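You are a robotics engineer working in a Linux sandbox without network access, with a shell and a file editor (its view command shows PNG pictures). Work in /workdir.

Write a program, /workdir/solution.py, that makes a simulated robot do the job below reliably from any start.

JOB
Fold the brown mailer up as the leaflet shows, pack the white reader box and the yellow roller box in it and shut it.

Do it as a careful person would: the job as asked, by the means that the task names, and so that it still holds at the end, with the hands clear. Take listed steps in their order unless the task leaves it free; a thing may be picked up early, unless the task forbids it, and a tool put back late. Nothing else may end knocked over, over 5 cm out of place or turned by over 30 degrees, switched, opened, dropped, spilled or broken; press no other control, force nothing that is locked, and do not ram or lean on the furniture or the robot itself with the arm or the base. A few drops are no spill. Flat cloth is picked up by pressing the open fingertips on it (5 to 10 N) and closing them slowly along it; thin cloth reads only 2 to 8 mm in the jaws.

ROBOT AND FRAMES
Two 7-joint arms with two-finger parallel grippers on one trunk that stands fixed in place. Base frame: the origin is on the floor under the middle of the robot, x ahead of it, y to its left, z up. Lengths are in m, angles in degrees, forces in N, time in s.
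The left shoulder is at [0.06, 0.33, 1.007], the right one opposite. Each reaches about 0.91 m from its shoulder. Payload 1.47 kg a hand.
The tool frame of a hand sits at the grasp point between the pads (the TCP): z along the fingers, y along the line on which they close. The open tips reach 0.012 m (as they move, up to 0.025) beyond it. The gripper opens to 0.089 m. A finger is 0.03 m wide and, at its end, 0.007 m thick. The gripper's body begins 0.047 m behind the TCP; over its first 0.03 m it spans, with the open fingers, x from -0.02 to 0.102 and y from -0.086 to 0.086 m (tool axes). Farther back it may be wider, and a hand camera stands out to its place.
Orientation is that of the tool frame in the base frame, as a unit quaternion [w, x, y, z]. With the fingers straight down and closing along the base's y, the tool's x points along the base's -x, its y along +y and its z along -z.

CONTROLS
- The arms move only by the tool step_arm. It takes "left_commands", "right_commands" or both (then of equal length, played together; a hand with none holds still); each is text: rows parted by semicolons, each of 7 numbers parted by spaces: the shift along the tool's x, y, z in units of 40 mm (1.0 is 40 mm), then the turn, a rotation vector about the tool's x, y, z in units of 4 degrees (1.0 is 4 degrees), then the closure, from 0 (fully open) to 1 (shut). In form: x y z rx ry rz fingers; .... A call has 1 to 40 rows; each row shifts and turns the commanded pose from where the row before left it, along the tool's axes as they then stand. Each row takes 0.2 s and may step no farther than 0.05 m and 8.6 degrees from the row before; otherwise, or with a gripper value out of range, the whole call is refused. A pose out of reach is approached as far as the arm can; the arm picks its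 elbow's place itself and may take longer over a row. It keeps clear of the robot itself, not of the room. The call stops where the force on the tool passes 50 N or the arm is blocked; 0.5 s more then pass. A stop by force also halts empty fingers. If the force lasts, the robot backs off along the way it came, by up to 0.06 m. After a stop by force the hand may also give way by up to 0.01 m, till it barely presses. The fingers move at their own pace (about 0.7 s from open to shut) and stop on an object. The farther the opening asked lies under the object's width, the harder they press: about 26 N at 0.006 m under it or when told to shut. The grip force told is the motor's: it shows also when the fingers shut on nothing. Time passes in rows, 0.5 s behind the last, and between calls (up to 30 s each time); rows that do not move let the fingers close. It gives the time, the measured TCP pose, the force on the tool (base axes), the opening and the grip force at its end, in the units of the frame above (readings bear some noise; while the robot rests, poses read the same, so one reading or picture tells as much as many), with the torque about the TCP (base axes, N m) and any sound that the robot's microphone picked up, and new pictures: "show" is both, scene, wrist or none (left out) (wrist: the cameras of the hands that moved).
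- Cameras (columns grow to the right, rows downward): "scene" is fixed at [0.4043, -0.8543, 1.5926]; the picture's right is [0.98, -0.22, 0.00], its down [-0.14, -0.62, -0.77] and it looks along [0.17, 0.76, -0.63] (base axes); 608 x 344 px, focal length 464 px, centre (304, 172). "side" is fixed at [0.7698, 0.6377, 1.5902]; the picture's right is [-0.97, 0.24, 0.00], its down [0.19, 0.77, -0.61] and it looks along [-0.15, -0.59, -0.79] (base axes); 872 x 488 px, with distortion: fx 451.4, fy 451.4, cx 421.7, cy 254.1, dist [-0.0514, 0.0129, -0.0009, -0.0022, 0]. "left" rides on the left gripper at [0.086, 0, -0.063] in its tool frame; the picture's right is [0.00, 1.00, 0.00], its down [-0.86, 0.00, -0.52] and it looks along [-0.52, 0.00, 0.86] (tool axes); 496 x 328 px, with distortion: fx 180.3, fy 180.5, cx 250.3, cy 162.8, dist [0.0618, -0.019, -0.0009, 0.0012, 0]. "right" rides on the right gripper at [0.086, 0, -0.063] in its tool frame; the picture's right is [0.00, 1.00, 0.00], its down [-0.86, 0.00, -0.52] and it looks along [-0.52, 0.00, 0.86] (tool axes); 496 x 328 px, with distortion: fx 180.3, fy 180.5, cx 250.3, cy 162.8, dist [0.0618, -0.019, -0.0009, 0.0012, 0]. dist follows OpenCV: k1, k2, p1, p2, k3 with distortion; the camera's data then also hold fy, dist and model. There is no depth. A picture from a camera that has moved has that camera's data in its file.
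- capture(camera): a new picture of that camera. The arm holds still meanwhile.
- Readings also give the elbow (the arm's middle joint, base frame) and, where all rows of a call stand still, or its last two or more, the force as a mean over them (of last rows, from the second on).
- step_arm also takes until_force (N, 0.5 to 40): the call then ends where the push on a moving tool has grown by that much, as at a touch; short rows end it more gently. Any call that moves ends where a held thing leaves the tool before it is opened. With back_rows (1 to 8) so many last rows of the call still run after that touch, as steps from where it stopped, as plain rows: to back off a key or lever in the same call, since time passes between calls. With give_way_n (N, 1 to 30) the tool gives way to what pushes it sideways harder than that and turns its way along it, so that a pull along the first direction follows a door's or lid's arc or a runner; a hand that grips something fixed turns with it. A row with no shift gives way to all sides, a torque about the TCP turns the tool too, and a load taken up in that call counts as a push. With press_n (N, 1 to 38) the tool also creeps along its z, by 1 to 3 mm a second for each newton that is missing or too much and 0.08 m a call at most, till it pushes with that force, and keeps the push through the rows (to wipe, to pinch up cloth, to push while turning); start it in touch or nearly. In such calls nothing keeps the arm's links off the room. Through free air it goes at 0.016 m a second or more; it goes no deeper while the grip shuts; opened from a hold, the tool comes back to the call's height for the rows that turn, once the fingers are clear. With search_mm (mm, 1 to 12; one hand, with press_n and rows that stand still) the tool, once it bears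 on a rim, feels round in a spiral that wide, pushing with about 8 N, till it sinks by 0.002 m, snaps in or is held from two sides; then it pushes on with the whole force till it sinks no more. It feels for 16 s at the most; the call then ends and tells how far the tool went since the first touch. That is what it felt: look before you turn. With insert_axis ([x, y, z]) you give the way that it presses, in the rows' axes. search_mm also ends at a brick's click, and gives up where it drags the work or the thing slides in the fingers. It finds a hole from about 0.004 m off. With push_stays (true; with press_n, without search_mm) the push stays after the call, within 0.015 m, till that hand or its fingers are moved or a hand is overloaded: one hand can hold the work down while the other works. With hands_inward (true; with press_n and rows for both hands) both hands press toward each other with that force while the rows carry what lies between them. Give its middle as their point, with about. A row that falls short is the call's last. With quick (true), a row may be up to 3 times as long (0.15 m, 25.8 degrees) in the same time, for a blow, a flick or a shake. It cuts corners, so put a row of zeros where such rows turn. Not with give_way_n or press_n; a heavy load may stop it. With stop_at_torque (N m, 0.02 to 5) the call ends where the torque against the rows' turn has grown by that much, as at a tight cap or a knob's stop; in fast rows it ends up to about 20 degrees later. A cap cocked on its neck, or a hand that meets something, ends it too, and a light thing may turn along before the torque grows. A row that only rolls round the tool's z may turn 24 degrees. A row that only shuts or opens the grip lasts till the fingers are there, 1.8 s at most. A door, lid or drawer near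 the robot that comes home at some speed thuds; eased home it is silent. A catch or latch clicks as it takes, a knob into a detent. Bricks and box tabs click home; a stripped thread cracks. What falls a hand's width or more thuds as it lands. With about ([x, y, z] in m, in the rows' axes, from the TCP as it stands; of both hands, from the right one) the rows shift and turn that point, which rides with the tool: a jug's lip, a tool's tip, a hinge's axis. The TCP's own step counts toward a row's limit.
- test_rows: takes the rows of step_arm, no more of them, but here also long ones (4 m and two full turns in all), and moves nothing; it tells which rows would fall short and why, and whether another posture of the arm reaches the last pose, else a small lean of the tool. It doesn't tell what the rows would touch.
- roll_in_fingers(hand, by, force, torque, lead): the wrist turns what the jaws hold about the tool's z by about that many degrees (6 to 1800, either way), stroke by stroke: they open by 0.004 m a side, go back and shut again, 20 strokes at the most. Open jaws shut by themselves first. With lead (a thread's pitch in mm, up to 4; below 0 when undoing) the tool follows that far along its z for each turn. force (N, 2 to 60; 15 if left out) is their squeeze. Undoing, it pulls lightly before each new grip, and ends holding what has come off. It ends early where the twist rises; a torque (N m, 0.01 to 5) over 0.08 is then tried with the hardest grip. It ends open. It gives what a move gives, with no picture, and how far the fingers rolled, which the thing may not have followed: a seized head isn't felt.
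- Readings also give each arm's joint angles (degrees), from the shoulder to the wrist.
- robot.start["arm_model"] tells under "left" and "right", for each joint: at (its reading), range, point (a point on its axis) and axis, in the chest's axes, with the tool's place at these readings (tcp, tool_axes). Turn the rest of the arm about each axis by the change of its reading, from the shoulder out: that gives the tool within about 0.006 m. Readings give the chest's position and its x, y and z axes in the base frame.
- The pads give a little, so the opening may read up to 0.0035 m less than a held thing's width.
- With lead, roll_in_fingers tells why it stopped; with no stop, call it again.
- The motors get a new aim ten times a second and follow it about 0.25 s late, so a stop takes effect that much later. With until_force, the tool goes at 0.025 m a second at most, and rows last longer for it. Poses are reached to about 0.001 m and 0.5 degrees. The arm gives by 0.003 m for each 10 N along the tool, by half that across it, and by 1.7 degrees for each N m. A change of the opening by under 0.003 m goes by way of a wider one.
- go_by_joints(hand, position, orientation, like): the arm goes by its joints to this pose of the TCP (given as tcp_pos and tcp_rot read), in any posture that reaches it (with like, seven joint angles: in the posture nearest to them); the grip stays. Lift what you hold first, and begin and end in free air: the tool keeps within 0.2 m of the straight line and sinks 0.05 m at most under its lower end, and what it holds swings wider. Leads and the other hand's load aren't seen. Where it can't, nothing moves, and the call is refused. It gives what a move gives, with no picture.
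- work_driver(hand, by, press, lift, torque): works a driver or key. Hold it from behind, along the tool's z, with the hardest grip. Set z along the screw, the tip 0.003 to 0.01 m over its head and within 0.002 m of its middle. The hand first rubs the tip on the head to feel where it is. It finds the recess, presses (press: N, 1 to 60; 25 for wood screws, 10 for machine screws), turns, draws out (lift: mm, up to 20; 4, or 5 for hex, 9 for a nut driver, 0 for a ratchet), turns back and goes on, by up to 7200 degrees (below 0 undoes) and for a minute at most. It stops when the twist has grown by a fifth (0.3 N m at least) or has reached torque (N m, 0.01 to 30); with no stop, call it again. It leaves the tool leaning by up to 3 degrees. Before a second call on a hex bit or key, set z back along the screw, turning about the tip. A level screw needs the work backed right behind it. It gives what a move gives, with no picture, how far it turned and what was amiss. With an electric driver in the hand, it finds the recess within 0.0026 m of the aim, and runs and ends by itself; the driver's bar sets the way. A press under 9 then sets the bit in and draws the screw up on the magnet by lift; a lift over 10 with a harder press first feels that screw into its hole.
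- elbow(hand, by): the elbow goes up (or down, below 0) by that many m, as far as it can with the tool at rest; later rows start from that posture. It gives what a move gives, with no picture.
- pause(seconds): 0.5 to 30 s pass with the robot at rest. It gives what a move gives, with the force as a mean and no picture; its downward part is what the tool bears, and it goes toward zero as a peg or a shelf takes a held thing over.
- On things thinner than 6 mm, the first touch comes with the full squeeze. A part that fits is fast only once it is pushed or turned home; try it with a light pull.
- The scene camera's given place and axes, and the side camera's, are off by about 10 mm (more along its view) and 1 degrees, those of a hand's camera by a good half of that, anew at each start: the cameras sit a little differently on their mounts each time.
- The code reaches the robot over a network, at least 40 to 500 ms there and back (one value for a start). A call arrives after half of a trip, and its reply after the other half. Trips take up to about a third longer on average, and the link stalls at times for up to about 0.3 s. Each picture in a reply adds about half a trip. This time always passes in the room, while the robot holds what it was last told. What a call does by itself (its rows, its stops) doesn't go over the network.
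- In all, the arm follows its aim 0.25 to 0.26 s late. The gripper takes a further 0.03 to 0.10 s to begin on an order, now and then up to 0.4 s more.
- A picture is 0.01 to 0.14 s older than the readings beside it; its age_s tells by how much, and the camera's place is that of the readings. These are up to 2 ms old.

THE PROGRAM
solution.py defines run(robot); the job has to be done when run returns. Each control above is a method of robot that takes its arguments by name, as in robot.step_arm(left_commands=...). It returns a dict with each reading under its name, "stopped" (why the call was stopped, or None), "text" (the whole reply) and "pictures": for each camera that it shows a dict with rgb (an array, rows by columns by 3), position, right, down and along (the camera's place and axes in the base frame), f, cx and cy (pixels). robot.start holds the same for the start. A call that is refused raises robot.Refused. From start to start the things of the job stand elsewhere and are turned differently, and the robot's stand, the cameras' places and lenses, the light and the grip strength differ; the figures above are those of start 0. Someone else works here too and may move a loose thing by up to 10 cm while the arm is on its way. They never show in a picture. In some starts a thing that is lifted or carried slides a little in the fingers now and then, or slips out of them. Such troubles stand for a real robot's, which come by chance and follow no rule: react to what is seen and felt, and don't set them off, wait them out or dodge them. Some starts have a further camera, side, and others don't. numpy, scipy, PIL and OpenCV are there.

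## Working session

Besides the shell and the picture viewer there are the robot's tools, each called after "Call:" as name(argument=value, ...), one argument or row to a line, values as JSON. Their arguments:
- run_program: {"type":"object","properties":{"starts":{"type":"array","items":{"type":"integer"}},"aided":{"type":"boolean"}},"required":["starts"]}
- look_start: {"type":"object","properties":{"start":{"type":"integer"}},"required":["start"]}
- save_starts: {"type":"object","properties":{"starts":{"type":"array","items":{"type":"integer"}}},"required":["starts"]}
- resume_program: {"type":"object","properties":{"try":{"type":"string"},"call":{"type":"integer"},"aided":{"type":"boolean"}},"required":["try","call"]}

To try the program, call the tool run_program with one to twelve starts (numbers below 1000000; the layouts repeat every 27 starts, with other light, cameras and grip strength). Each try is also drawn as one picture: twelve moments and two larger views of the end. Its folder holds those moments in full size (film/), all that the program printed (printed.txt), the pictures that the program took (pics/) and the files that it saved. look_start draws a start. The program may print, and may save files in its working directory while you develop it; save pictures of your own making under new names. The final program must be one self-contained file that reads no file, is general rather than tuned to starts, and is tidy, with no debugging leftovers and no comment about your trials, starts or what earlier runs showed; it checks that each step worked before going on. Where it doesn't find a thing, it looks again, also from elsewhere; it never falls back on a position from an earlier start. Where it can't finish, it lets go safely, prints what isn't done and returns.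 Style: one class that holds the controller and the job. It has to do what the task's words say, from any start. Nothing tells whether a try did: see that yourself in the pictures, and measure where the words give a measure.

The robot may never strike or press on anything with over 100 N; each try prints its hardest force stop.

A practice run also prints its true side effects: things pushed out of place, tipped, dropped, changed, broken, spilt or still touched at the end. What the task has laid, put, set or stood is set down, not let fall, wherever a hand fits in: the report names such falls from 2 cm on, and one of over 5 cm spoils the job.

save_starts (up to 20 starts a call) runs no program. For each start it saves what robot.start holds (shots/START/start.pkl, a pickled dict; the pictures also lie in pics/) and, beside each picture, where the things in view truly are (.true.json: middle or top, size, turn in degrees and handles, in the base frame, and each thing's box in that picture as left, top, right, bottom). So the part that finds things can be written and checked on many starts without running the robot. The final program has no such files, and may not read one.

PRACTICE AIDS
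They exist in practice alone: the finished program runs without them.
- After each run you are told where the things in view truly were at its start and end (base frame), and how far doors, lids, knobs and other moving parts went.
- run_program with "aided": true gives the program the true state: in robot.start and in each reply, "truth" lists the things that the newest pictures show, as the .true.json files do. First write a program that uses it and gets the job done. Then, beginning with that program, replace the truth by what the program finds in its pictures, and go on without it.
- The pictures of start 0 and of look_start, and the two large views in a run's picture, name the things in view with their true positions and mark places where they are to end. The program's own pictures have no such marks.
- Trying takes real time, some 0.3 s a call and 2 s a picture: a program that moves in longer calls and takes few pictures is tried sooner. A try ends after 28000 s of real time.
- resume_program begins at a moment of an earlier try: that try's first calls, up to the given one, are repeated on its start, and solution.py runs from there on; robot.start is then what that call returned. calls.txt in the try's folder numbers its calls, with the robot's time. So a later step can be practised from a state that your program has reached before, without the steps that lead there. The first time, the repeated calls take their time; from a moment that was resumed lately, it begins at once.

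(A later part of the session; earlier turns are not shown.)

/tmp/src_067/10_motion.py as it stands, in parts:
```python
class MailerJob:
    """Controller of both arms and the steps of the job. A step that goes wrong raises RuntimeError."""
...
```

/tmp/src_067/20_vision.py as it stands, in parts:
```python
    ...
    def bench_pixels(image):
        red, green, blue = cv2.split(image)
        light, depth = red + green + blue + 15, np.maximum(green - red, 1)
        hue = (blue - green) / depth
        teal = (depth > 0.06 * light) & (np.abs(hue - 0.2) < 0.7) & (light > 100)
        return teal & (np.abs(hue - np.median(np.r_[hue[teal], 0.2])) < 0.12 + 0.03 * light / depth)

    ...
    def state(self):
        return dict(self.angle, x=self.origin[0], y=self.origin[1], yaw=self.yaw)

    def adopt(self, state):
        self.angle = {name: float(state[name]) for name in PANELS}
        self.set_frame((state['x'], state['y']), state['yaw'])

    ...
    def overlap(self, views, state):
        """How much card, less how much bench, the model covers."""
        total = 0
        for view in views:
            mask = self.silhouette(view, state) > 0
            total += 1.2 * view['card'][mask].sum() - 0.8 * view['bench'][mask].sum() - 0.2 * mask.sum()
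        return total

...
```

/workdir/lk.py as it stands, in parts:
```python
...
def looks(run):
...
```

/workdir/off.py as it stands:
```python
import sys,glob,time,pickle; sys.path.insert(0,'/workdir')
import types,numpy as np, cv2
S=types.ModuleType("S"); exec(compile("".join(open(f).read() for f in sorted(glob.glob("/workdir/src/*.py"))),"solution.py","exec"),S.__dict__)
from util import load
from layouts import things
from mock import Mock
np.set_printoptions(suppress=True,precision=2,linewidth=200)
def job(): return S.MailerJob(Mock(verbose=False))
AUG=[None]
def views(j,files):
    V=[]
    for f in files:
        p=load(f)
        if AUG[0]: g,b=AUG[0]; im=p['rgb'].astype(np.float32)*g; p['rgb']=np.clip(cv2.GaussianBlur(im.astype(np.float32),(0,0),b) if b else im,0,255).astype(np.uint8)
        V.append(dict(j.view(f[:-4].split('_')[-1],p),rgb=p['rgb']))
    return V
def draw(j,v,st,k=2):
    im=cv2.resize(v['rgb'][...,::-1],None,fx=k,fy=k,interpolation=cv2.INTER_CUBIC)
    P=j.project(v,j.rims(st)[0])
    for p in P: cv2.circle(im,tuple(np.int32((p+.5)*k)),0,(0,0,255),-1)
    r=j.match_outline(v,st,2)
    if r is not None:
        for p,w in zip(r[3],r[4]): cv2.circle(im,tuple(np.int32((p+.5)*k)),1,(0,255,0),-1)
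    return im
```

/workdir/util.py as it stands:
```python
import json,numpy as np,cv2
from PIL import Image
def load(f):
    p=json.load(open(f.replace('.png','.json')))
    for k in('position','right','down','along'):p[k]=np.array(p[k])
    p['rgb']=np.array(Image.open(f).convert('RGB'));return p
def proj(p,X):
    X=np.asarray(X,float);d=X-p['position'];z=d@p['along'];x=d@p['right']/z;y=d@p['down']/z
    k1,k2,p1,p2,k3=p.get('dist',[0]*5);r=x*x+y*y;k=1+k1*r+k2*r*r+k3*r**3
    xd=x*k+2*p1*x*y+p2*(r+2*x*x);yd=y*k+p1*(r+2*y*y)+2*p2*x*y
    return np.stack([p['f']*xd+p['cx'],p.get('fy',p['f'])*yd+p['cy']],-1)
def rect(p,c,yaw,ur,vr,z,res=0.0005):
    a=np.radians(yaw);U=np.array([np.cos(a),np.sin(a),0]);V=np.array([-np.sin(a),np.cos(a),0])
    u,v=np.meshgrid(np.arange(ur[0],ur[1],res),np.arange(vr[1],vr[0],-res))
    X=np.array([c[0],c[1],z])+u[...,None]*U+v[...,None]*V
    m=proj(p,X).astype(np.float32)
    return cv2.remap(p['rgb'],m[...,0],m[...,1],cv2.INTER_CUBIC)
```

```bash
cd /workdir; grep "BOX white" runs/067_start1019/log.txt | cut -c1-200; grep "LOOK" runs/067_start1019/log.txt | tail -12 | cut -c1-120; echo; sed -n 1,45p runs/067_start1004/log.txt | cut -c1-230
```

```text
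  BOX white reader box {'middle': array([ 586., -320.,  749.]), 'yaw': np.float64(26.0), 'size': (56, 40, 18)} [0.587, -0.321, 0.749] 26.0
  BOX white reader box {'middle': array([ 588., -320.,  749.]), 'yaw': np.float64(26.0), 'size': (56, 40, 18)} [0.587, -0.321, 0.749] 26.0
  BOX white reader box {'middle': array([408.,  -9., 749.]), 'yaw': np.float64(2.0), 'size': (56, 40, 18)} [0.405, -0.01, 0.752] 2.0
  LOOK pack:1467 q0.95 err [-0.4 -0.2] 0.1 at 402 16 -87.9 tilt 0 bw92/89 tf-1/1 rlw-3/0 rwt85/82 riw95/98 lwt85/81
  LOOK pack:1464 q0.95 err [ 0.3 -0.1] 0.0 at 402 16 -88.0 tilt 0 bw92/89 lid-4/-1 tf-1/1 rwt85/82 riw95/98 lwt85/81 liw
  LOOK pack:1467 q0.96 err [ 0.3 -0. ] 0.1 at 402 16 -87.9 tilt 0 bw92/89 lid-4/-1 tf-2/1 rlw-3/0 rwt85/82 llw-2/1 lwt85
  LOOK hold_side_wall:948 q0.96 err [ 0.2 -0.6] 0.1 at 401 16 -87.9 tilt 0 lid-5/-1 tf-2/1 rlw-2/0 rwt85/82 lwt85/81 liw
  LOOK fold_tuck_flap:1487 q0.94 err [ 0.6 -0.8] -0.2 at 401 14 -88.2 tilt 0 bw92/89 lid-4/-1 tf-2/1 llw-2/1 lwt85/82 li
  LOOK fold_wing:1513 q0.95 err [-0.6 -0.8] 0.1 at 401 15 -87.9 tilt 0 bw91/89 lid-3/-0 llw-2/1 lwt85/82 liw95/98
  LOOK fold_wing:1521 q0.95 err [-0.3 -0.1] 0.0 at 401 14 -88.0 tilt 0 *rlw78/81 llw-2/1 lwt85/83 liw95/98
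  LOOK hold_side_wall:948 q0.98 err [ 0.7 -0.5] 0.2 at 400 14 -87.8 tilt 0 rlw78/81 rwt85/82 riw95/98 lwt85/83
  LOOK fold_wing:1513 q0.87 err [0.2 0.6] -0.3 at 402 15 -88.3 tilt 0 rlw78/81 rwt85/82 riw95/98
  LOOK fold_wing:1521 q0.85 err [-0.3  0.9] -0.2 at 402 15 -88.2 tilt 0 rlw78/81 rwt85/82 riw95/98 *llw78/80
  LOOK shut_lid:1556 q0.95 err [ 0.1 -0.3] -0.2 at 401 15 -88.2 tilt 0 *lid-1/ rlw78/81 rwt85/82 riw95/97 lwt85/83
  LOOK shut_lid:1577 q0.99 err [ 0.2 -1. ] 0.0 at 399 14 -89.0 tilt 0 *lid84/ rwt85/82 lwt85/83

== STAGE 0 place the blank 0.0
   2.1 survey:685 R [170.   20.3 311.9] 89 F[0.4 1.1 0.4] L [-196.7  -31.2  289.5] 89 F[-0.3  0.8 -0.7] G0,0 
   3.4 survey:685 R [170.1  20.3 312.3] 89 F[-1.1 -0.2 -0.2] L [-170.1   19.4  312.4] 89 F[-0.4 -0.7  1.3] G0,0 
   7.0 survey:682 R [170.5 119.3 299.1] 0 F[-0.4 -0.1 -0.1] L [-169.5  120.6  298.4] 0 F[ 0.3  0.3 -0.2] G19,23 
  10.5 survey:682 R [129.9  60.  250.7] 0 F[-0.4 -1.1 -0.2] L [-129.3   59.8  250.9] 0 F[-0.5 -0.2 -0.3] G19,22 
  14.0 survey:682 R [110.2  60.1 189.7] 0 F[ 0.9 -0.5  0.3] L [-111.2   60.2  190.3] 0 F[ 0.2  0.6 -0.8] G20,22 
  BOX white reader box {'middle': array([ 676., -212.,  749.]), 'yaw': np.float64(97.0), 'size': (56, 40, 18)} [0.675, -0.211, 0.749] -83.0
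  BOX yellow roller box {'middle': array([659., 251., 749.]), 'yaw': np.float64(128.0), 'size': (78, 30, 18)} [0.659, 0.252, 0.749] 127.0
  ROUTE 300.0 [505.7  69.6 131.7] [460.  70. 262.] 59
  GRASP (-1, np.float64(128.0), 12, 0)
  32.3 pick_up:1383 R [-172.8  194.4  209.5] 0 F[-0.1 -0.2  1.1] L [ 27.7 -30.7 190.8] 0 F[ 0.5  0.6 -0.1] G19,23 
  35.1 pick_up:1384 R [-172.8  193.9  209.3] 0 F[-0.2  0.3  0.5] L [ 228.9 -163.4  210.4] 0 F[ 0.2  0.4 -0.1] G20,23 
  38.2 pick_up:1386 R [-172.7  193.9  209.3] 0 F[ 0.6 -0.2  0.4] L [  33.1 -236.8   96.9] 89 F[ 0.3 -0.5  0.4] G20,0 
  BOX yellow roller box {'middle': array([660., 251., 749.]), 'yaw': np.float64(128.0), 'size': (78, 30, 18)} [0.659, 0.252, 0.749] 127.0
  45.0 pick_up:1395 R [-172.6  194.   209.4] 0 F[-0.3 -0.1  0. ] L [  32.1 -237.9   28.5] 48 F[ 0.8  0.1 -0.5] G20,0 
  46.6 pick_up:1396 R [-172.7  193.9  209.3] 0 F[ 0.9  0.4 -0.2] L [  31.1 -236.5    6.8] 48 F[-0.1 -0.  -0.5] G19,0 
  48.9 pick_up:1398 R [-172.7  193.9  209.3] 0 F[ 0.5 -0.5  0. ] L [  33.1 -235.5    5.7] 22 F[-0.8 -0.5  0.1] G19,0 
  50.4 pick_up:1399 R [-172.7  193.9  209.3] 0 F[-0.1  0.1  0.3] L [  31.  -235.    48.7] 22 F[-0.4  1.2 -0.6] G20,0 
  51.7 pick_up:1404 R [-172.7  193.9  209.3] 0 F[-1.4  0.4 -0.6] L [  31.6 -235.5   50.3] 48 F[-0.1  0.1 -0.6] G20,0 
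  53.1 pick_up:1405 R [-172.6  194.   209.3] 0 F[ 0.3 -0.4 -0.3] L [  33.3 -235.   161.6] 48 F[-0.4 -0.   0. ] G19,0 
  54.9 search_box:1362 R [-130.5  155.8  209.8] 0 F[ 0.5  0.9 -0.5] L [  33.1 -235.2  161.2] 48 F[-0.4 -0.4 -0.5] G20,0 
  56.6 search_box:1362 R [-130.7  155.8  209.8] 0 F[ 0.8  0.2 -0.1] L [ 168.5 -112.6  210.2] 48 F[ 0.  -0.6 -1.3] G19,0 
  57.9 search_box:1362 R [-130.6  155.7  209.9] 0 F[ 0.4  0.4 -0.2] L [ 169.4 -110.4  210.2] 48 F[ 0.3  0.5 -0.3] G20,0 
  63.1 search_box:1366 R [ 14.   38.9 246.4] 0 F[-0.6 -0.2  0.5] L [-10.4 -65.3 247.5] 0 F[-0.3 -0.5  0. ] G19,23  
   !! right hand out of reach, approached as far as the arm can: row 11 (row 11: joint 7 at its end (1 is at the shoulder); short by 0.016 m and 7.0 degrees)
== TROUBLE RuntimeError('the arm cannot reach far enough')
  64.7 release:914 R [ 12.3  41.4 243.5] 0 F[ 0.1  0.6 -0.3] L [-10.2 -65.4 247.4] 0 F[-0.3 -0.2  0.3] G19,23  
   !! right hand out of reach, approached as far as the arm can: row 1 (row 1: joint 7 at its end (1 is at the shoulder); short by 0.028 m and 7.0 degrees)
  66.7 release:914 R [ 12.   41.5 243.5] 0 F[ 0.1 -1.  -0.5] L [ 167.1 -112.7  209.7] 0 F[-0.1  0.5  0.3] G20,23 
  74.1 survey:685 R [169.7  19.9 299.6] 0 F[-0.  -0.7  0.4] L [-269.4   29.   209.7] 0 F[ 1.  -0.   0.3] G20,23 
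  79.0 survey:685 R [169.7  20.  299.6] 0 F[ 0.1 -0.5  0.8] L [-169.6   20.1  299.9] 0 F[0.5 0.1 0.2] G20,22 
  82.5 survey:682 R [170.5 121.1 301.7] 0 F[ 0.8 -0.  -0.2] L [-170.3  119.8  300.1] 0 F[-0.7  0.7 -0.3] G19,22 
  86.0 survey:682 R [130.4  60.2 250.4] 0 F[0.  0.4 0. ] L [-130.9   59.2  250.1] 0 F[ 0.5  0.6 -0.5] G20,22 
  89.4 survey:682 R [110.1  59.1 189.6] 0 F[-0.7  0.4  0.2] L [-111.    60.4  189.9] 0 F[0.3 0.3 0.4] G20,23 
  BOX white reader box {'middle': array([ 676., -212.,  749.]), 'yaw': np.float64(96.0), 'size': (56, 40, 18)} [0.675, -0.211, 0.749] -83.0
  BOX yellow roller box {'middle': array([717., 291., 749.]), 'yaw': np.float64(130.0), 'size': (78, 30, 18)} [0.715, 0.292, 0.749] 128.0
  ROUTE 300.0 [505.7  69.7 131.6] [460.  80. 262.] 54
 109.0 slide:833 R [-145.5  132.9  149.9] 0 F[ 0.5 -0.9 -0.1] L [ 27.7 -30.9 189.9] 0 F[0.1 0.1 1.6] G20,22 
 114.0 slide:833 R [-145.6  132.8  150. ] 0 F[-0.2 -0.5 -1.5] L [145.9 132.8 150.3] 0 F[ 0.2 -0.2  1. ] G20,22 
 115.3 slide:834 R [-134.8  130.   110.4] 0 F[ 0.1 -0.5 -0.4] L [135.  130.5 109.8] 0 F[-0.1  0.5  0.5] G19,23 
  LOOK slide:835 q0.88 err [0.3 0.1] -0.2 at 505 70 131.8 tilt 0 
 117.8 slide:838 R [-134.2  129.2    1.7] 0 F[ 0.4 -0.8 -0.2] L [134.4 129.9   1.3] 0 F[ 0.2 -0.4  0.7] G20,22 
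 119.5 slide:840 R [-134.1  129.2    0.1] 0 F[0.9 2.  4.6] L [134.6 129.9   0.1] 0 F[ 3.7 -0.2  4.3] G20,22 
 128.3 slide:846 R [-143.4  -36.3    0.3] 0 F[-1.   3.1  4. ] L [ 51.2 139.6   0.1] 0 F[ 2.2 -0.4  3.8] G20,23 
 129.8 slide:846 R [-143.2  -60.9    0.1] 0 F[-0.6  3.8  5.9] L [ 26.2 139.1   0.2] 0 F[1.9 0.5 2.8] G20,22 
```

```bash
cd /workdir; awk '/STAGE 1 /,/STAGE 2 /' runs/067_start1007/log.txt | cut -c1-220 | head -30; echo; awk '/STAGE 1 /,/STAGE 2 /' runs/067_start1016/log.txt | cut -c1-220
```

```text
== STAGE 1 fold up the front wall 59.1
  64.8 fold_front_wall:979 R [142.1 131.2 150.3] 0 F[-0.6 -0.5  0.2] L [-200.4  -26.7  209.3] 0 F[ 0.4 -0.3 -0.1] G23,23 
  66.0 fold_front_wall:979 R [142.1 131.2 150.4] 0 F[ 0.5  0.4 -0.2] L [-200.3  -26.3  209.3] 0 F[-0.8 -0.3 -0.5] G22,22 
  68.0 fold_front_wall:980 R [201.5 -34.  208.5] 0 F[ 0.1 -0.2  0. ] L [-200.5  -25.8  210.3] 0 F[-0.3 -0.1 -0.6] G23,23 
  69.3 fold_front_wall:980 R [199.6 -34.  210.2] 0 F[-0.4 -0.5 -0.1] L [-200.5  -25.9  210.3] 0 F[ 0.6 -0.5  0. ] G23,22 
  72.2 fold_front_wall:981 R [  59.9 -129.9  129.7] 0 F[-0.9 -1.8  0.9] L [-15.4  25.3 132.2] 89 F[-0.9  0.   0.2] G23,0 
  LOOK fold_front_wall:983 q0.99 err [-0.4 -1.6] 0.1 at 387 -7 -88.9 tilt 0 *fw-0/-0
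  76.4 hold_flat:923 R [  59.5 -129.3  129.8] 0 F[ 0.6 -0.5  0.5] L [-15.2  24.2  13.8] 89 F[0.2 0.6 0.4] G23,0 
  79.0 hold_flat:924 R [  59.6 -129.7  130. ] 0 F[-0.5 -0.8  0.1] L [-15.4  23.7   7.1] 89 F[-1.  -1.4 37.8] G22,2 
  80.7 hold_flat:924 R [  59.6 -129.7  129.9] 0 F[-0.2  0.  -0.4] L [-15.7  23.6   6.9] 90 F[-2.4  2.1 38.5] G24,2 
  LOOK fold_front_wall:987 q0.97 err [-0.4 -1.7] 0.1 at 387 -7 -88.9 tilt 0 
  84.4 lift_front_edge:962 R [  34.6 -136.2    0.8] 0 F[-0.7  0.4  0.4] L [-16.   23.8   6.9] 90 F[-1.6  2.2 38.3] G23,2 
  86.8 lift_front_edge:964 R [  34.6 -131.1    0.6] 0 F[  0.5 -12.8   6.3] L [-16.2  24.    6.9] 90 F[-1.1  2.7 37.7] G22,2 
  88.2 lift_front_edge:968 R [  34.8 -130.1    1.1] 0 F[0.  0.8 0.5] L [-15.9  23.9   7.5] 89 F[-0.5 -1.4  3.4] G23,0 fw1 
   !! stopped in row 2 (left hand): the force on the tool passed its limit at 50 N (the readings are from after the stop); the commanded pose is now the measured one
== TROUBLE RuntimeError('the arm was stopped: stopped in row 2 (left hand): the force on the tool passed its limit at 50 N (the readings are from after the stop); the commanded pose is now the measured one')
  90.0 release:912 R [  34.1 -126.3   86.3] 0 F[ 0.2  0.4 -0.1] L [-15.9  24.    7.4] 89 F[-0.2 -1.2  3.2] G23,1 fw1
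  92.2 release:914 R [199.7 -35.3 210.4] 0 F[0.5 0.2 0.3] L [-15.8  24.1   7.4] 89 F[-0.6 -1.1  3.5] G23,1 fw1
  94.7 release:912 R [199.8 -35.2 210.4] 0 F[-0.1 -0.8 -0.7] L [ -9.9  32.  108.1] 89 F[ 0.2 -0.8  0.2] G23,0 fw1
  96.9 release:914 R [199.7 -35.1 210.4] 0 F[-0.1 -0.4  0. ] L [-201.7  -28.   208.1] 89 F[-0.6  0.1 -0.1] G23,0 
  98.1 fold_front_wall:979 R [199.8 -35.2 210.4] 0 F[-0.2  0.4  0.1] L [-200.1  -26.   209.2] 89 F[-0.1 -0.6  0. ] G23,0 
  99.3 fold_front_wall:980 R [199.5 -33.6 210.3] 0 F[0.6 0.2 0. ] L [-200.6  -25.9  209.2] 89 F[ 0.1 -0.5  0.5] G23,0 
 102.2 fold_front_wall:981 R [  59.1 -130.8  130.7] 0 F[ 0.2 -0.7 -0.5] L [-17.5  24.9 130.8] 89 F[-0.3 -0.2  0.1] G22,0 fw1
  LOOK fold_front_wall:983 q0.99 err [ 0.2 -1.2] -0.3 at 389 -7 -88.3 tilt 0 *fw1/1
 106.2 hold_flat:923 R [  57.1 -132.9  130.7] 0 F[-0.3  0.1  0.2] L [-17.3  23.7  11.8] 89 F[-0.5 -0.2 -0.6] G23,0 fw1
 108.8 hold_flat:924 R [  57.1 -133.4  130.9] 0 F[-0.2  0.3  0.5] L [-17.5  23.8   7.1] 89 F[-3.3 -2.  37.2] G23,2 fw1
 110.4 hold_flat:924 R [  57.1 -133.3  130.8] 0 F[0.9 0.5 0.7] L [-17.9  23.8   7. ] 89 F[-0.7  3.9 36.4] G23,2 fw1
  LOOK fold_front_wall:987 q0.97 err [-0.  -1.7] -0.2 at 388 -7 -88.2 tilt 0 
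 114.1 lift_front_edge:962 R [  34.  -139.     2.5] 0 F[ 0.3 -0.2 -0.5] L [-17.7  24.2   6.9] 89 F[-0.4  4.5 35.4] G23,2 fw1
 115.2 lift_front_edge:963 R [  33.3 -138.9    0.9] 0 F[-0.7  1.1  0. ] L [-17.7  24.2   6.9] 89 F[-0.7  4.7 36.6] G23,2 fw1

== STAGE 1 fold up the front wall 58.0
  63.0 fold_front_wall:979 R [149.6 130.4 149.8] 0 F[ 0.1 -0.1  0. ] L [-192.8  -54.5  209.4] 0 F[0.7 0.6 0.3] G21,20 
  64.8 fold_front_wall:979 R [149.7 130.5 149.8] 0 F[-0.7  0.6  0. ] L [-194.6  -55.8  209.4] 0 F[-0.2 -0.1 -0.5] G21,20 
  66.7 fold_front_wall:980 R [201.   -4.7 208.1] 0 F[ 0.2 -0.5 -0.6] L [-194.5  -55.7  209.4] 0 F[ 0.1 -0.2  0.2] G21,21 
  67.7 fold_front_wall:980 R [202.3  -3.6 209.6] 0 F[-0.1  0.1 -0.3] L [-194.7  -55.4  209.6] 0 F[-0.8 -0.8  0.3] G21,20 
  69.6 fold_front_wall:981 R [  61.2 -132.3  129.5] 0 F[ 1.  -0.3  0.6] L [-15.4  24.3 131.1] 89 F[ 0.2 -0.4  0. ] G20,0 
  LOOK fold_front_wall:983 q0.99 err [ 0.3 -1.1] -0.5 at 503 62 -97.5 tilt 0 *fw-0/0
  72.6 hold_flat:923 R [  60.9 -132.4  129.3] 0 F[0.1 0.5 0.4] L [-14.2  22.6  12. ] 89 F[0.8 0.7 0. ] G20,0 
  74.9 hold_flat:924 R [  61.2 -132.9  129.6] 0 F[0.4 0.5 0.3] L [-14.1  22.5   6.8] 89 F[-1.6 -3.5 37.9] G20,1 
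  76.2 hold_flat:924 R [  61.3 -132.8  129.6] 0 F[ 0.  -0.3  1.4] L [-14.6  22.7   7.1] 90 F[-1.6  3.5 39.1] G20,1 
  LOOK fold_front_wall:987 q0.97 err [ 0.8 -1.3] -0.5 at 503 61 -97.5 tilt 0 
  78.9 lift_front_edge:962 R [  35.2 -138.     1.2] 0 F[-0.1 -0.5  0.8] L [-15.1  22.9   7.1] 90 F[-0.3  2.9 37. ] G20,2 
  79.8 lift_front_edge:963 R [  35.3 -138.1    1.3] 0 F[0.2 0.  1. ] L [-15.2  22.8   7.1] 90 F[-0.2  3.3 37.3] G21,2 
  80.7 lift_front_edge:963 R [  35.7 -137.1    0.3] 0 F[ 0.   0.  -0.6] L [-15.2  22.8   7.1] 90 F[-0.6  2.9 37.4] G21,2 
  81.6 lift_front_edge:963 R [  35.1 -137.5    0.5] 0 F[0.2 0.  0.5] L [-15.2  22.8   7. ] 90 F[ 0.5  1.8 37.3] G21,2 
  83.8 lift_front_edge:964 R [  34.2 -131.1    0.4] 0 F[  2.1 -14.3   6.1] L [-15.2  22.9   6.9] 90 F[-0.9  4.  36.6] G20,2 
  87.7 lift_front_edge:968 R [  34.5 -101.9   50.6] 0 F[-1.  -5.5  2. ] L [-15.2  23.    7. ] 90 F[-0.8  3.6 37.5] G21,1 fw60
  89.3 lift_front_edge:968 R [  36.9 -105.7   61.3] 0 F[0.5 0.2 0. ] L [-15.2  23.    7. ] 90 F[-0.9  4.3 38.7] G20,1 fw26
  90.5 lift_front_edge:970 R [  34.7 -161.6   89.4] 0 F[ 1.6  0.9 -0.5] L [-15.2  23.    7. ] 90 F[-0.4  3.8 36.4] G21,2 fw26
  LOOK fold_front_wall:992 q0.96 err [ 1.1 -1.1] -0.4 at 503 61 -97.4 tilt 0 *fw26/26
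  95.8 fold_front_wall:995 R [ 77.9 -30.3  30.4] 0 F[ 2.5 -7.5  6.1] L [-15.7  22.9   6.9] 90 F[-1.   3.9 37.3] G20,1 fw141 lfe-10 rfe-10
  97.7 fold_front_wall:995 R [ 79.2 -95.5  81.4] 0 F[-0.3  0.4 -0.8] L [-15.7  22.9   7. ] 90 F[-0.3  3.9 36.6] G20,2 fw71
 100.4 fold_front_wall:999 R [201.4  -5.3 209.8] 0 F[-0.3 -0.7 -0.1] L [-15.7  22.8   6.9] 90 F[-0.8  3.3 37.6] G21,1 fw71
 103.7 fold_front_wall:999 R [201.6  -4.2 210.3] 0 F[ 0.5 -0.1  0. ] L [-15.7  22.8   6.9] 90 F[-1.1  3.7 36.6] G21,1 fw71
  LOOK fold_front_wall:1000 q0.92 err [ 1.4 -0.6] -0.3 at 503 61 -97.3 tilt 0 *fw0/71
== TROUBLE RuntimeError('the front wall stands at only 0 degrees')
 105.4 release:914 R [203.   -3.3 209.8] 0 F[ 0.   0.7 -0.2] L [-16.   22.2   6.9] 90 F[-0.2  2.7 37.3] G21,2 fw71
 107.1 release:912 R [202.8  -3.  209.6] 0 F[ 0.3 -0.8  0. ] L [-15.5  22.1  83.9] 89 F[0.3 0.7 0.5] G20,0 fw71
 109.0 release:914 R [202.7  -3.1 209.5] 0 F[-0.4  0.8  1. ] L [-195.8  -57.2  208.6] 89 F[0.5 0.3 0.1] G20,0 
 110.1 fold_front_wall:979 R [202.7  -3.1 209.6] 0 F[-0.9 -0.4 -0.1] L [-194.5  -55.5  210.3] 89 F[ 0.2 -0.1  0.6] G20,0 
 112.7 fold_front_wall:980 R [201.9  -3.7 209.7] 0 F[ 0.8  0.4 -0.2] L [-194.4  -55.6  210.2] 89 F[-0.8 -0.9  0.6] G21,0 
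 114.8 fold_front_wall:981 R [  59.4 -129.7  129.4] 0 F[ 0.   0.7 -0.2] L [-16.5  26.4 127. ] 89 F[ 0.5  0.7 -0.1] G21,0 fw71
  LOOK fold_front_wall:983 q0.99 err [ 0.4 -0.8] -0.4 at 503 62 -97.4 tilt 0 *fw72/71
 117.8 hold_flat:923 R [  60.6 -129.2  129.6] 0 F[-0.1  0.5  0.9] L [-16.8  24.3  11. ] 89 F[ 0.5 -0.6  0.2] G20,0 fw71
 120.1 hold_flat:924 R [  60.8 -129.7  129.9] 0 F[-0.2 -0.9 -0.9] L [-15.8  24.5   6.6] 89 F[-0.3 -1.7 37.6] G21,2 fw71
 121.4 hold_flat:924 R [  60.7 -129.6  129.8] 0 F[-0.2 -0.8  0.8] L [-16.6  24.7   6.6] 89 F[-0.2  2.8 36.9] G20,2 fw71
  LOOK fold_front_wall:987 q0.98 err [ 0.5 -1.3] -0.4 at 503 62 -97.4 tilt 0 
 126.9 fold_front_wall:995 R [ 79.9 -29.4  29.3] 0 F[ 4.2 -9.1  9.3] L [-17.   25.2   6.6] 89 F[-2.8  3.  37.4] G20,1 fw142 lfe-13 rfe-13
 128.8 fold_front_wall:995 R [ 80.2 -93.9  82.2] 0 F[-0.7  0.2  0.6] L [-17.   25.2   6.6] 89 F[-0.6  3.7 36.6] G21,2 fw75 rfe-3 lfe-3
 130.7 fold_front_wall:999 R [201.7  -5.9 210. ] 0 F[-0.3 -0.3  0.3] L [-17.   25.2   6.6] 89 F[-1.5  2.5 36.8] G21,2 fw75 lfe-3 rfe-3
 133.2 fold_front_wall:999 R [201.8  -3.8 210.1] 0 F[ 0.1  0.  -0.8] L [-16.9  25.2   6.6] 89 F[-1.7  3.6 37.3] G20,2 fw75 lfe-3 rfe-3
  LOOK fold_front_wall:1000 q0.98 err [ 1.2 -0.5] -0.3 at 503 61 -97.3 tilt 0 *fw75/75 lfe-1/-3
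== STAGE 2 start the back crease 133.2
```

```bash
cd /workdir; cat lk.py; cat ev.py; python lk.py 067_start1016@103.7; ls -t v | head -3
```

```text
"""offline replay of looks: looks(run) -> list of (clock, where, before, after, T, m, folded, mount, files)"""
from off import *
import re
def looks(run):
    d='/workdir/runs/'+run
    calls=[(int(l.split()[0]),float(l.split()[1]),l.split()[3]) for l in open(d+'/calls.txt') if l[0].isdigit()]
    W=[l.split()[1] for l in open(d+'/log.txt') if l.startswith('  LOOK')]
    caps=list(zip([t for n,t,k in calls if k=='capture'],sorted(g for g in glob.glob(d+'/pics/*.png') if '/000_' not in g)))
    fs=sorted(glob.glob(d+'/look_*.pkl')); out=[]; seen={}
    for f in fs:
        before,after,T,m,fo,mount,clock=pickle.load(open(f,'rb'))
        files=[g for t,g in caps if t>clock+.01][:2]
        out.append(dict(clock=clock,before=before,after=after,T=T,m=m,folded=fo,mount=mount,files=files))
    ws=[]; t=0
    for l in open(d+'/log.txt'):
        mm=re.match(r'\s*([\d.]+) ',l)
        if mm: t=float(mm[1])
        if l.startswith('  LOOK'): seen[round(t,1)]=l.split()[1].split(':')[0]
    for o in out: o['where']=seen.get(round(o['clock'],1),'?')
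    return out
def replay(L,j=None):
    j=j or job(); j.mount=dict(L['mount']); j.adopt(L['before']); V=views(j,L['files']); j.shots=lambda *a:V
    if not hasattr(j,'of'):
        j.of=j.fit
        def fit(*a,**k): r=j.of(*a,**k); j.n+=1; j.q,j.last=max((j.q,j.last),(r[1],r[0]),key=lambda x:x[0]); return r
        j.fit=fit
    j.q=0; j.n=0; j.last=None
    try: j.look(*L['folded']); ok=True
    except RuntimeError: ok=False
    return j,V,ok
if __name__=='__main__':
    rows=[]
    for a in sys.argv[1:]:
        run,t=a.split('@'); L=min(looks(run),key=lambda l:abs(l['clock']-float(t)))
        j,V,ok=replay(L); print(L['where'],L['clock'],ok,j.q,L['files'][0][-13:],{k:(round(v),round(L['T'].get(k,-99))) for k,v in j.last.items() if k in L['T'] and abs(v-L['T'][k])>2})
        rows.append(np.hstack([draw(j,v,j.last) for v in V]))
    im=np.vstack(rows); cv2.imwrite('v/a.png',cv2.resize(im,None,fx=.75,fy=.75,interpolation=cv2.INTER_AREA))
"""ev.py RUN... : replay all looks, print the doubtful ones"""
from lk import *
j=job()
for run in sys.argv[1:]:
    E=[]
    for L in looks(run):
        if len(L['files'])<2: continue
        t0=time.time(); j,V,ok=replay(L,j); m=L['m']; st=j.state()
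        e=(j.axes.T@(j.origin-np.array(m['centre'])*1000))[:2] if m else np.zeros(2); ey=S.wrap(j.yaw-m['yaw']) if m else 0
        bad={n:(round(st[n]),round(L['T'][n])) for n in L['folded'] if n in L['T'] and abs(st[n]-L['T'][n])>3}
        if m: E.append([*e,ey,j.q])
        if not ok or j.q<.8 or abs(e).max()>2.4 or abs(ey)>1.3 or bad: print(run,L['clock'],L['where'],ok,'q%.2f n%d'%(j.q,j.n),np.round(e,1),'%.1f'%ey,bad,'%.1fs'%(time.time()-t0),flush=True)
    print(run,len(E),'mean',np.mean(E,0),'sd',np.std(E,0))
fold_front_wall 103.7 True 0.9203187250996016 064_right.png {'front wall': (0, 71)}
a.png
b.png
c.png
```

View /workdir/v/a.png

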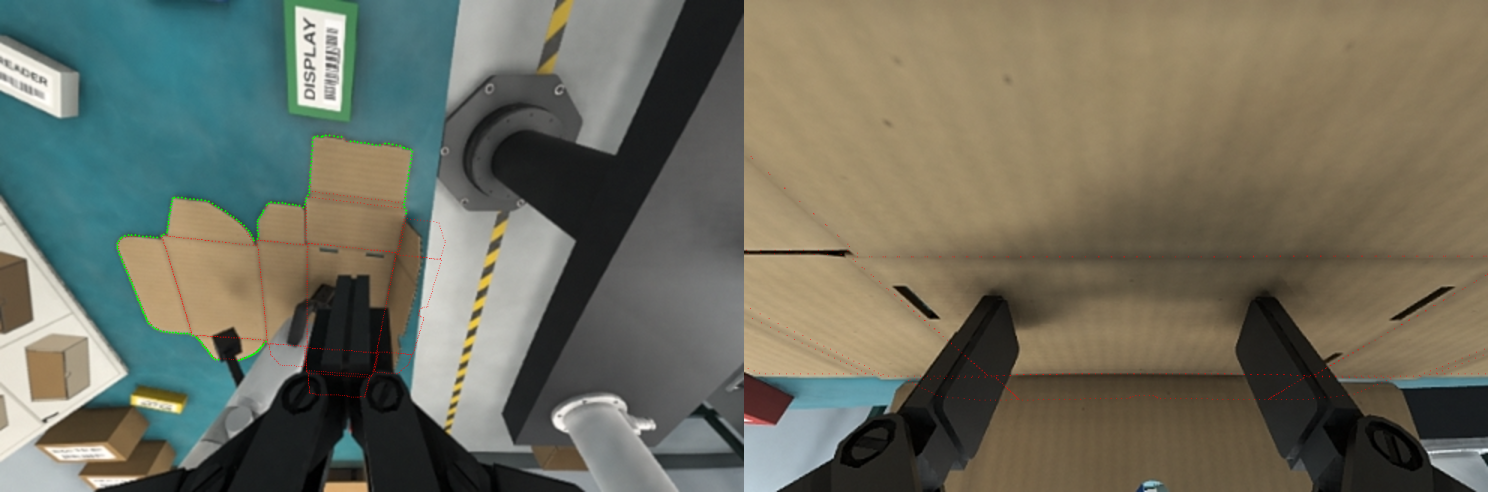

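```bash
cd /workdir; cat off.py; python - <<'EOF'
from lk import *
L=min(looks('067_start1016'),key=lambda l:abs(l['clock']-103.7))
j=job(); j.mount=dict(L['mount']); j.adopt(L['before']); V=views(j,L['files'])
for a in range(0,121,6):
    st=dict(j.state(),**{'front wall':a}); print(a,[round(j.overlap([v],st)) for v in V])
im=np.hstack([np.dstack([v['card'],v['bench'],v['dark']])*255 for v in V]).astype(np.uint8)
raw=np.hstack([cv2.imread(f) for f in L['files']])
cv2.imwrite('v/b.png',np.vstack([raw,im[...,::-1]]))
EOF
```

```text
import sys,glob,time,pickle; sys.path.insert(0,'/workdir')
import types,numpy as np, cv2
S=types.ModuleType("S"); exec(compile("".join(open(f).read() for f in sorted(glob.glob("/workdir/src/*.py"))),"solution.py","exec"),S.__dict__)
from util import load
from layouts import things
from mock import Mock
np.set_printoptions(suppress=True,precision=2,linewidth=200)
def job(): return S.MailerJob(Mock(verbose=False))
AUG=[None]
def views(j,files):
    V=[]
    for f in files:
        p=load(f)
        if AUG[0]: g,b=AUG[0]; im=p['rgb'].astype(np.float32)*g; p['rgb']=np.clip(cv2.GaussianBlur(im.astype(np.float32),(0,0),b) if b else im,0,255).astype(np.uint8)
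        V.append(dict(j.view(f[:-4].split('_')[-1],p),rgb=p['rgb']))
    return V
def draw(j,v,st,k=2):
    im=cv2.resize(v['rgb'][...,::-1],None,fx=k,fy=k,interpolation=cv2.INTER_CUBIC)
    P=j.project(v,j.rims(st)[0])
    for p in P: cv2.circle(im,tuple(np.int32((p+.5)*k)),0,(0,0,255),-1)
    r=j.match_outline(v,st,2)
    if r is not None:
        for p,w in zip(r[3],r[4]): cv2.circle(im,tuple(np.int32((p+.5)*k)),1,(0,255,0),-1)
    return im
0 [14794, -26954]
6 [14759, -27673]
12 [14742, -28354]
18 [14726, -29001]
24 [14723, -29646]
30 [14727, -30368]
36 [14750, -31124]
42 [14788, -31829]
48 [14853, -32453]
54 [14937, -33001]
60 [15060, -33323]
66 [15230, -33447]
72 [15482, -33628]
78 [15460, -33859]
84 [15175, -34076]
90 [14909, -34321]
96 [14684, -34568]
102 [14530, -34796]
108 [14530, -35005]
114 [14529, -35195]
120 [14526, -35431]
```

View /workdir/v/b.png

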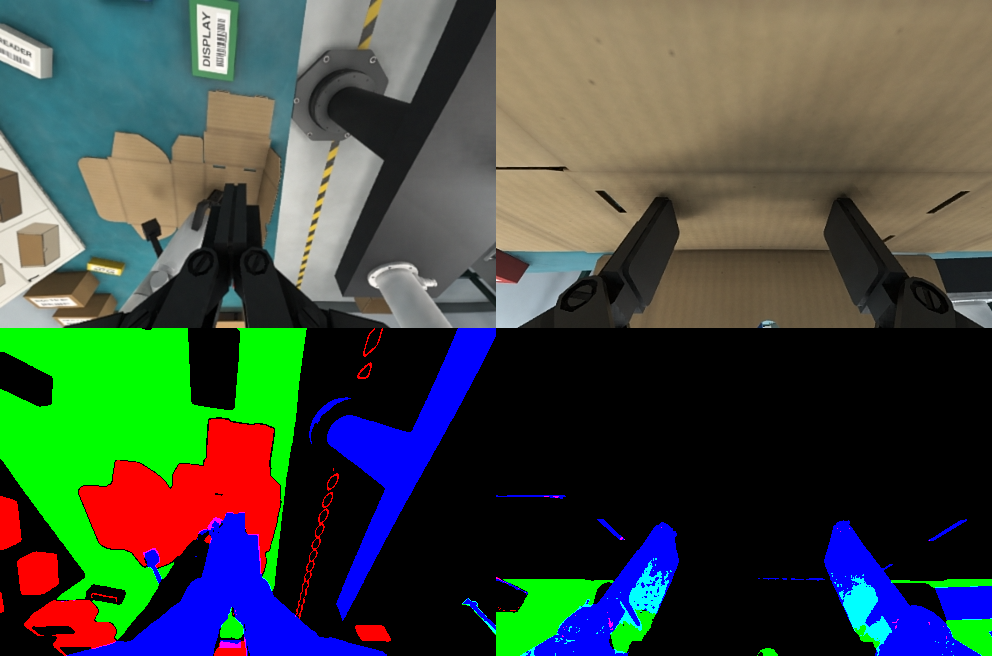

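```bash
cd /workdir; cat > /tmp/cast.py <<'EOF'
import sys; sys.path.insert(0,'/workdir')
from off import *
for run in sys.argv[1:]:
  for cam in ('left','right'):
    R=[]
    for f in sorted(glob.glob(f'/workdir/runs/{run}/pics/*_{cam}.png')):
        if '/000_' in f: continue
        im=cv2.GaussianBlur(cv2.imread(f)[...,::-1].astype(np.float32),(0,0),.6)
        b=S.MailerJob.bench_pixels(im)
        c=np.median(np.vstack([im[b]/S.BENCH_COLOUR,np.ones((1000,3))]),0)
        R.append((b.sum(),*c))
    R=np.array(R); big=R[R[:,0].argmax()]
    chroma=lambda c:c[...,1:]/c[...,2:3]
    d=np.abs(chroma(R)-chroma(big)).max(1)
    print(run,cam,'first4',R[:4,0].astype(int),'big',big,'bright',np.percentile(R[:,2],[0,10,50,90,100]),'chroma dev',np.percentile(d,[50,75,90,100]), 'worst n',int(R[d.argmax(),0]),R[d.argmax(),1:])
EOF
python /tmp/cast.py 067_start1016 067_start1000 067_start1001 067_start1007 066_start41 066_start1010 066_start1022
```

```text
067_start1016 left first4 [52945 34290 39685 35878] big [88382.       1.09     1.11     1.09] bright [0.81 0.88 1.08 1.18 1.3 ] chroma dev [0.03 0.07 0.11 0.43] worst n 2135 [1.56 1.11 1.04]
067_start1016 right first4 [43125 35852 32479 43771] big [88746.       0.93     0.92     0.9 ] bright [0.67 0.79 0.94 1.   1.07] chroma dev [0.02 0.09 0.12 0.22] worst n 21586 [0.96 0.78 0.74]
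067_start1000 left first4 [56984 46101 63547 58028] big [108349.        0.92      0.92      0.88] bright [0.67 0.79 0.91 0.99 1.04] chroma dev [0.03 0.06 0.08 0.43] worst n 6550 [0.96 0.67 0.62]
067_start1000 right first4 [46101 23730 59311 27071] big [93764.       0.75     0.78     0.76] bright [0.69 0.75 0.8  0.88 0.91] chroma dev [0.03 0.06 0.09 0.14] worst n 55112 [0.89 0.81 0.78]
067_start1001 left first4 [49257 37831 42497 44787] big [100381.        0.92      0.87      0.85] bright [0.51 0.69 0.87 0.97 1.07] chroma dev [0.03 0.07 0.11 0.26] worst n 3517 [0.88 0.67 0.66]
067_start1001 right first4 [39757 29497 33102 38869] big [106728.        0.81      0.82      0.85] bright [0.58 0.7  0.83 0.92 1.  ] chroma dev [0.02 0.08 0.17 0.21] worst n 19691 [0.84 0.7  0.71]
067_start1007 left first4 [57578 40932 59636 51086] big [94715.       0.73     0.73     0.7 ] bright [0.6  0.68 0.85 0.94 1.  ] chroma dev [0.07 0.1  0.12 0.29] worst n 3786 [1.29 1.   0.97]
067_start1007 right first4 [50654 28241 64526 39154] big [105180.        0.78      0.81      0.79] bright [0.61 0.67 0.83 0.91 0.99] chroma dev [0.03 0.08 0.11 0.15] worst n 51860 [0.87 0.78 0.73]
066_start41 left first4 [57628 45911 49888 49510] big [96689.       0.79     0.83     0.87] bright [0.67 0.73 0.83 0.9  1.  ] chroma dev [0.05 0.07 0.1  0.29] worst n 8275 [1.   0.8  0.83]
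066_start41 right first4 [49993 27476 44132 42324] big [105432.        0.8       0.85      0.92] bright [0.63 0.77 0.84 0.92 0.95] chroma dev [0.02 0.03 0.04 0.08] worst n 50538 [0.85 0.82 0.9 ]
066_start1010 left first4 [52340 31201 41371 37470] big [102851.        0.83      0.83      0.8 ] bright [0.58 0.71 0.85 0.94 1.  ] chroma dev [0.02 0.06 0.13 0.39] worst n 5340 [0.86 0.62 0.59]
066_start1010 right first4 [39039 38854 29907 46788] big [91901.       0.85     0.86     0.82] bright [0.69 0.73 0.87 0.95 1.01] chroma dev [0.02 0.06 0.08 0.16] worst n 29415 [0.89 0.77 0.72]
066_start1022 left first4 [57697 31869 63297 40225] big [106390.        1.        0.98      0.99] bright [0.87 0.93 1.03 1.15 1.17] chroma dev [0.02 0.03 0.05 0.35] worst n 4172 [1.45 1.06 1.02]
066_start1022 right first4 [40918 35552 51011 51671] big [100453.        0.81      0.84      0.88] bright [0.71 0.73 0.89 0.96 1.  ] chroma dev [0.03 0.04 0.05 0.11] worst n 58298 [0.85 0.79 0.81]
```

```bash
cd /workdir; nproc; cat > /tmp/evall.sh <<'EOF'
#!/bin/bash
# usage: evall.sh OUT runs...
out=$1; shift; mkdir -p /tmp/ev_$out
cd /workdir; printf "%s\n" "$@" | OMP_NUM_THREADS=1 OPENBLAS_NUM_THREADS=1 xargs -P $(nproc) -I{} sh -c "python ev.py {} > /tmp/ev_$out/{}.txt 2>&1"
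cat /tmp/ev_$out/*.txt | grep -v " mean " | cut -c1-170
EOF
chmod +x /tmp/evall.sh; time /tmp/evall.sh old $(ls runs | grep "^06[67]")
```

```text
2
066_start1010 198.0 fold_ears True q0.94 n1 [-0.4  0.4] -0.7 {'right back ear': (78, 75)} 1.1s
066_start1010 232.3 fold_ears True q0.93 n1 [-0.9  0. ] 0.5 {'left back ear': (113, 78)} 0.4s
066_start1010 546.8 fold_wing True q0.89 n1 [-1.1 -0.3] 0.1 {'right lid wing': (74, 80)} 0.3s
066_start1010 575.0 fold_wing True q0.87 n1 [-0.2  0.4] 0.2 {'left lid wing': (76, 79)} 0.3s
066_start1012 240.5 fold_ears True q0.83 n15 [-0.8 -0.5] 0.4 {'left front ear': (78, 75), 'left back ear': (78, 74)} 3.0s
066_start1016 203.8 fold_ears True q0.92 n1 [0.6 0.6] -0.4 {'right front ear': (78, 75), 'right back ear': (112, 75)} 0.6s
066_start1017 232.6 fold_ears True q0.90 n1 [-0.2 -0.5] -0.1 {'left front ear': (78, 74)} 0.4s
066_start1017 560.0 fold_wing True q0.92 n1 [-1.3  1.1] -0.5 {'right lid wing': (74, 81)} 0.5s
066_start1018 189.0 fold_ears True q0.94 n1 [ 0.7 -0.7] -0.3 {'right front ear': (72, 75), 'right back ear': (119, 77)} 0.5s
066_start1018 223.9 fold_ears True q0.94 n1 [-0.7 -0.1] -0.0 {'left back ear': (84, 78)} 0.4s
066_start1018 550.3 fold_wing True q0.89 n1 [0.5 0.5] 0.3 {'left lid wing': (84, 79)} 0.3s
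066_start1020 82.8 fold_front_wall True q0.96 n1 [ 0.6 -3.1] 0.4 {} 0.3s
066_start1020 189.2 fold_ears True q0.87 n1 [ 1.5 -0.3] 0.1 {'right front ear': (78, 75), 'right back ear': (78, 74)} 0.6s
066_start1020 257.4 hold_front_wall True q0.90 n1 [ 2.5 -1.1] 0.2 {} 0.2s
066_start1021 243.6 fold_ears True q0.94 n1 [-0.8 -0.7] -0.4 {'left front ear': (78, 75)} 0.6s
066_start1022 190.6 fold_ears True q0.92 n1 [0.5 0.3] -0.2 {'right front ear': (78, 74)} 0.4s
066_start1022 541.7 fold_wing True q0.92 n1 [-0.5  0. ] 0.1 {'right lid wing': (75, 79)} 0.3s
066_start1023 51.0 slide False q0.46 n2 [-0.   0.1] -0.5 {} 0.6s
066_start1023 111.2 hold_front_wall True q0.50 n2 [2.7 0.9] -0.3 {} 0.6s
066_start1023 138.7 fold_back_wall False q0.46 n2 [-1.  -0.4] -0.3 {} 0.4s
066_start1023 191.5 fold_ears True q0.89 n1 [ 1.  -0.1] -0.6 {'right front ear': (78, 75), 'right back ear': (78, 74)} 0.6s
066_start1023 239.4 fold_ears True q0.89 n1 [-1.2  0.1] -0.1 {'left back ear': (79, 75)} 0.4s
066_start1023 260.1 raise_side True q0.64 n7 [-0.4  3.5] 0.5 {} 1.7s
066_start1023 332.6 square_walls True q0.73 n7 [-0.3  1.6] 0.0 {} 1.6s
066_start1023 549.3 fold_wing True q0.93 n1 [-0.5  0.3] -0.6 {'right lid wing': (77, 81)} 0.3s
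066_start1023 576.1 fold_wing True q0.98 n1 [ 0.3 -0.7] -0.5 {'left lid wing': (90, 84)} 0.3s
066_start41 239.6 fold_ears True q0.94 n1 [-0.9 -0.8] 0.3 {'left front ear': (78, 75)} 0.7s
066_start41 341.9 square_walls True q0.90 n1 [-2.6  1.2] -0.1 {} 0.3s
066_start41 635.8 fold_wing True q0.93 n1 [-0.5  0.8] 0.0 {'right lid wing': (76, 80)} 0.3s
067_start1000 272.5 fold_ears True q0.94 n1 [-1.  -0.1] -0.1 {'left back ear': (113, 78)} 0.6s
067_start1000 590.6 fold_wing True q0.95 n1 [-0.6  0.6] -0.0 {'right lid wing': (77, 80)} 0.5s
067_start1001 42.2 slide True q0.61 n2 [ -2.  -26.4] 2.3 {} 0.5s
067_start1001 164.9 fold_ears True q0.77 n2 [ 0.2 -0. ] 0.1 {} 0.4s
067_start1001 181.5 fold_ears True q0.95 n1 [ 0.4 -0.4] 0.1 {'right back ear': (78, 75)} 0.4s
067_start1001 210.6 fold_ears True q0.81 n15 [-1.  -0.5] 0.1 {'left front ear': (78, 74), 'left back ear': (78, 74)} 3.2s
067_start1001 266.1 raise_side True q0.83 n7 [1.6 1.7] 0.6 {'right outer wall': (37, 42)} 1.2s
067_start1001 566.1 shut_lid True q0.83 n7 [ 0.9 -2.5] -1.9 {} 1.3s
067_start1002 178.3 fold_ears True q0.92 n1 [0.4 0.2] -0.3 {'right back ear': (79, 75)} 0.4s
067_start1002 210.4 fold_ears True q0.92 n1 [-0.1  0.4] -0.2 {'left front ear': (78, 74)} 0.4s
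067_start1002 551.7 fold_wing True q0.86 n1 [0.  0.7] 0.1 {'left lid wing': (84, 79)} 0.4s
067_start1004 327.9 fold_ears True q0.89 n1 [1.1 0.9] -0.0 {'right front ear': (79, 73)} 0.4s
067_start1004 361.9 fold_ears True q0.89 n1 [-0.3  0.3] 0.3 {'left back ear': (78, 74)} 0.5s
067_start1005 222.9 fold_ears True q0.91 n1 [0.3 0.5] -0.3 {'right back ear': (78, 82)} 0.4s
067_start1005 258.8 fold_ears True q0.90 n1 [-2.  -0.9] -0.3 {'left back ear': (78, 75)} 0.5s
067_start1005 613.9 fold_wing True q0.89 n1 [-0.1 -1.2] -0.7 {'right lid wing': (76, 80)} 0.3s
067_start1005 644.9 fold_wing True q0.84 n1 [-0.3  1.4] 0.1 {'left lid wing': (77, 81)} 0.3s
067_start1007 405.6 square_walls True q0.78 n7 [-0.8  0.9] 0.4 {} 1.5s
067_start1008 182.7 fold_ears True q0.91 n1 [ 0.4 -0.8] 0.1 {'right back ear': (80, 75)} 0.5s
067_start1008 215.9 fold_ears True q0.94 n1 [-0.2 -0.1] -0.2 {'left back ear': (78, 75)} 0.5s
067_start1016 103.7 fold_front_wall True q0.92 n1 [ 1.4 -0.6] -0.3 {'front wall': (0, 71)} 0.3s
067_start1016 227.2 fold_ears True q0.95 n1 [ 0.7 -0.5] 0.2 {'right front ear': (79, 75), 'right back ear': (119, 75)} 0.7s
067_start1016 622.6 fold_wing True q0.84 n7 [ 0.2 -0.2] -0.5 {'left lid wing': (83, 79)} 1.6s
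067_start1019 244.5 fold_ears True q0.91 n1 [-1.1 -0.3] -0.4 {'left front ear': (78, 75)} 0.6s
067_start1019 592.7 fold_wing True q0.95 n1 [-0.3 -0.1] 0.0 {'right lid wing': (78, 81)} 0.4s
067_start1024 169.1 fold_ears True q0.91 n1 [0.6 0.1] -0.5 {'right back ear': (79, 74)} 0.4s
067_start1024 199.8 fold_ears True q0.92 n1 [-0.8  0.1] -0.2 {'left front ear': (78, 74), 'left back ear': (107, 76)} 0.6s
real	2m26.848s
user	4m36.874s
sys	0m7.446s
```

```bash
cd /workdir; diff -r src /tmp/src_067 && echo same; grep -n "cast" src/*.py
```

```text
same
src/20_vision.py:15:        The bench's known colour tells the camera's brightness and colour cast, most of which is taken out."""
src/20_vision.py:17:        cast = np.median(np.vstack([image[self.bench_pixels(image)] / BENCH_COLOUR, np.ones((1000, 3))]), 0)
src/20_vision.py:18:        image /= cast ** 0.75
src/20_vision.py:84:                  np.broadcast_to(turn[:, 2], RIMS[name][0].shape)) for name, (turn, shift) in frames.items()]
```

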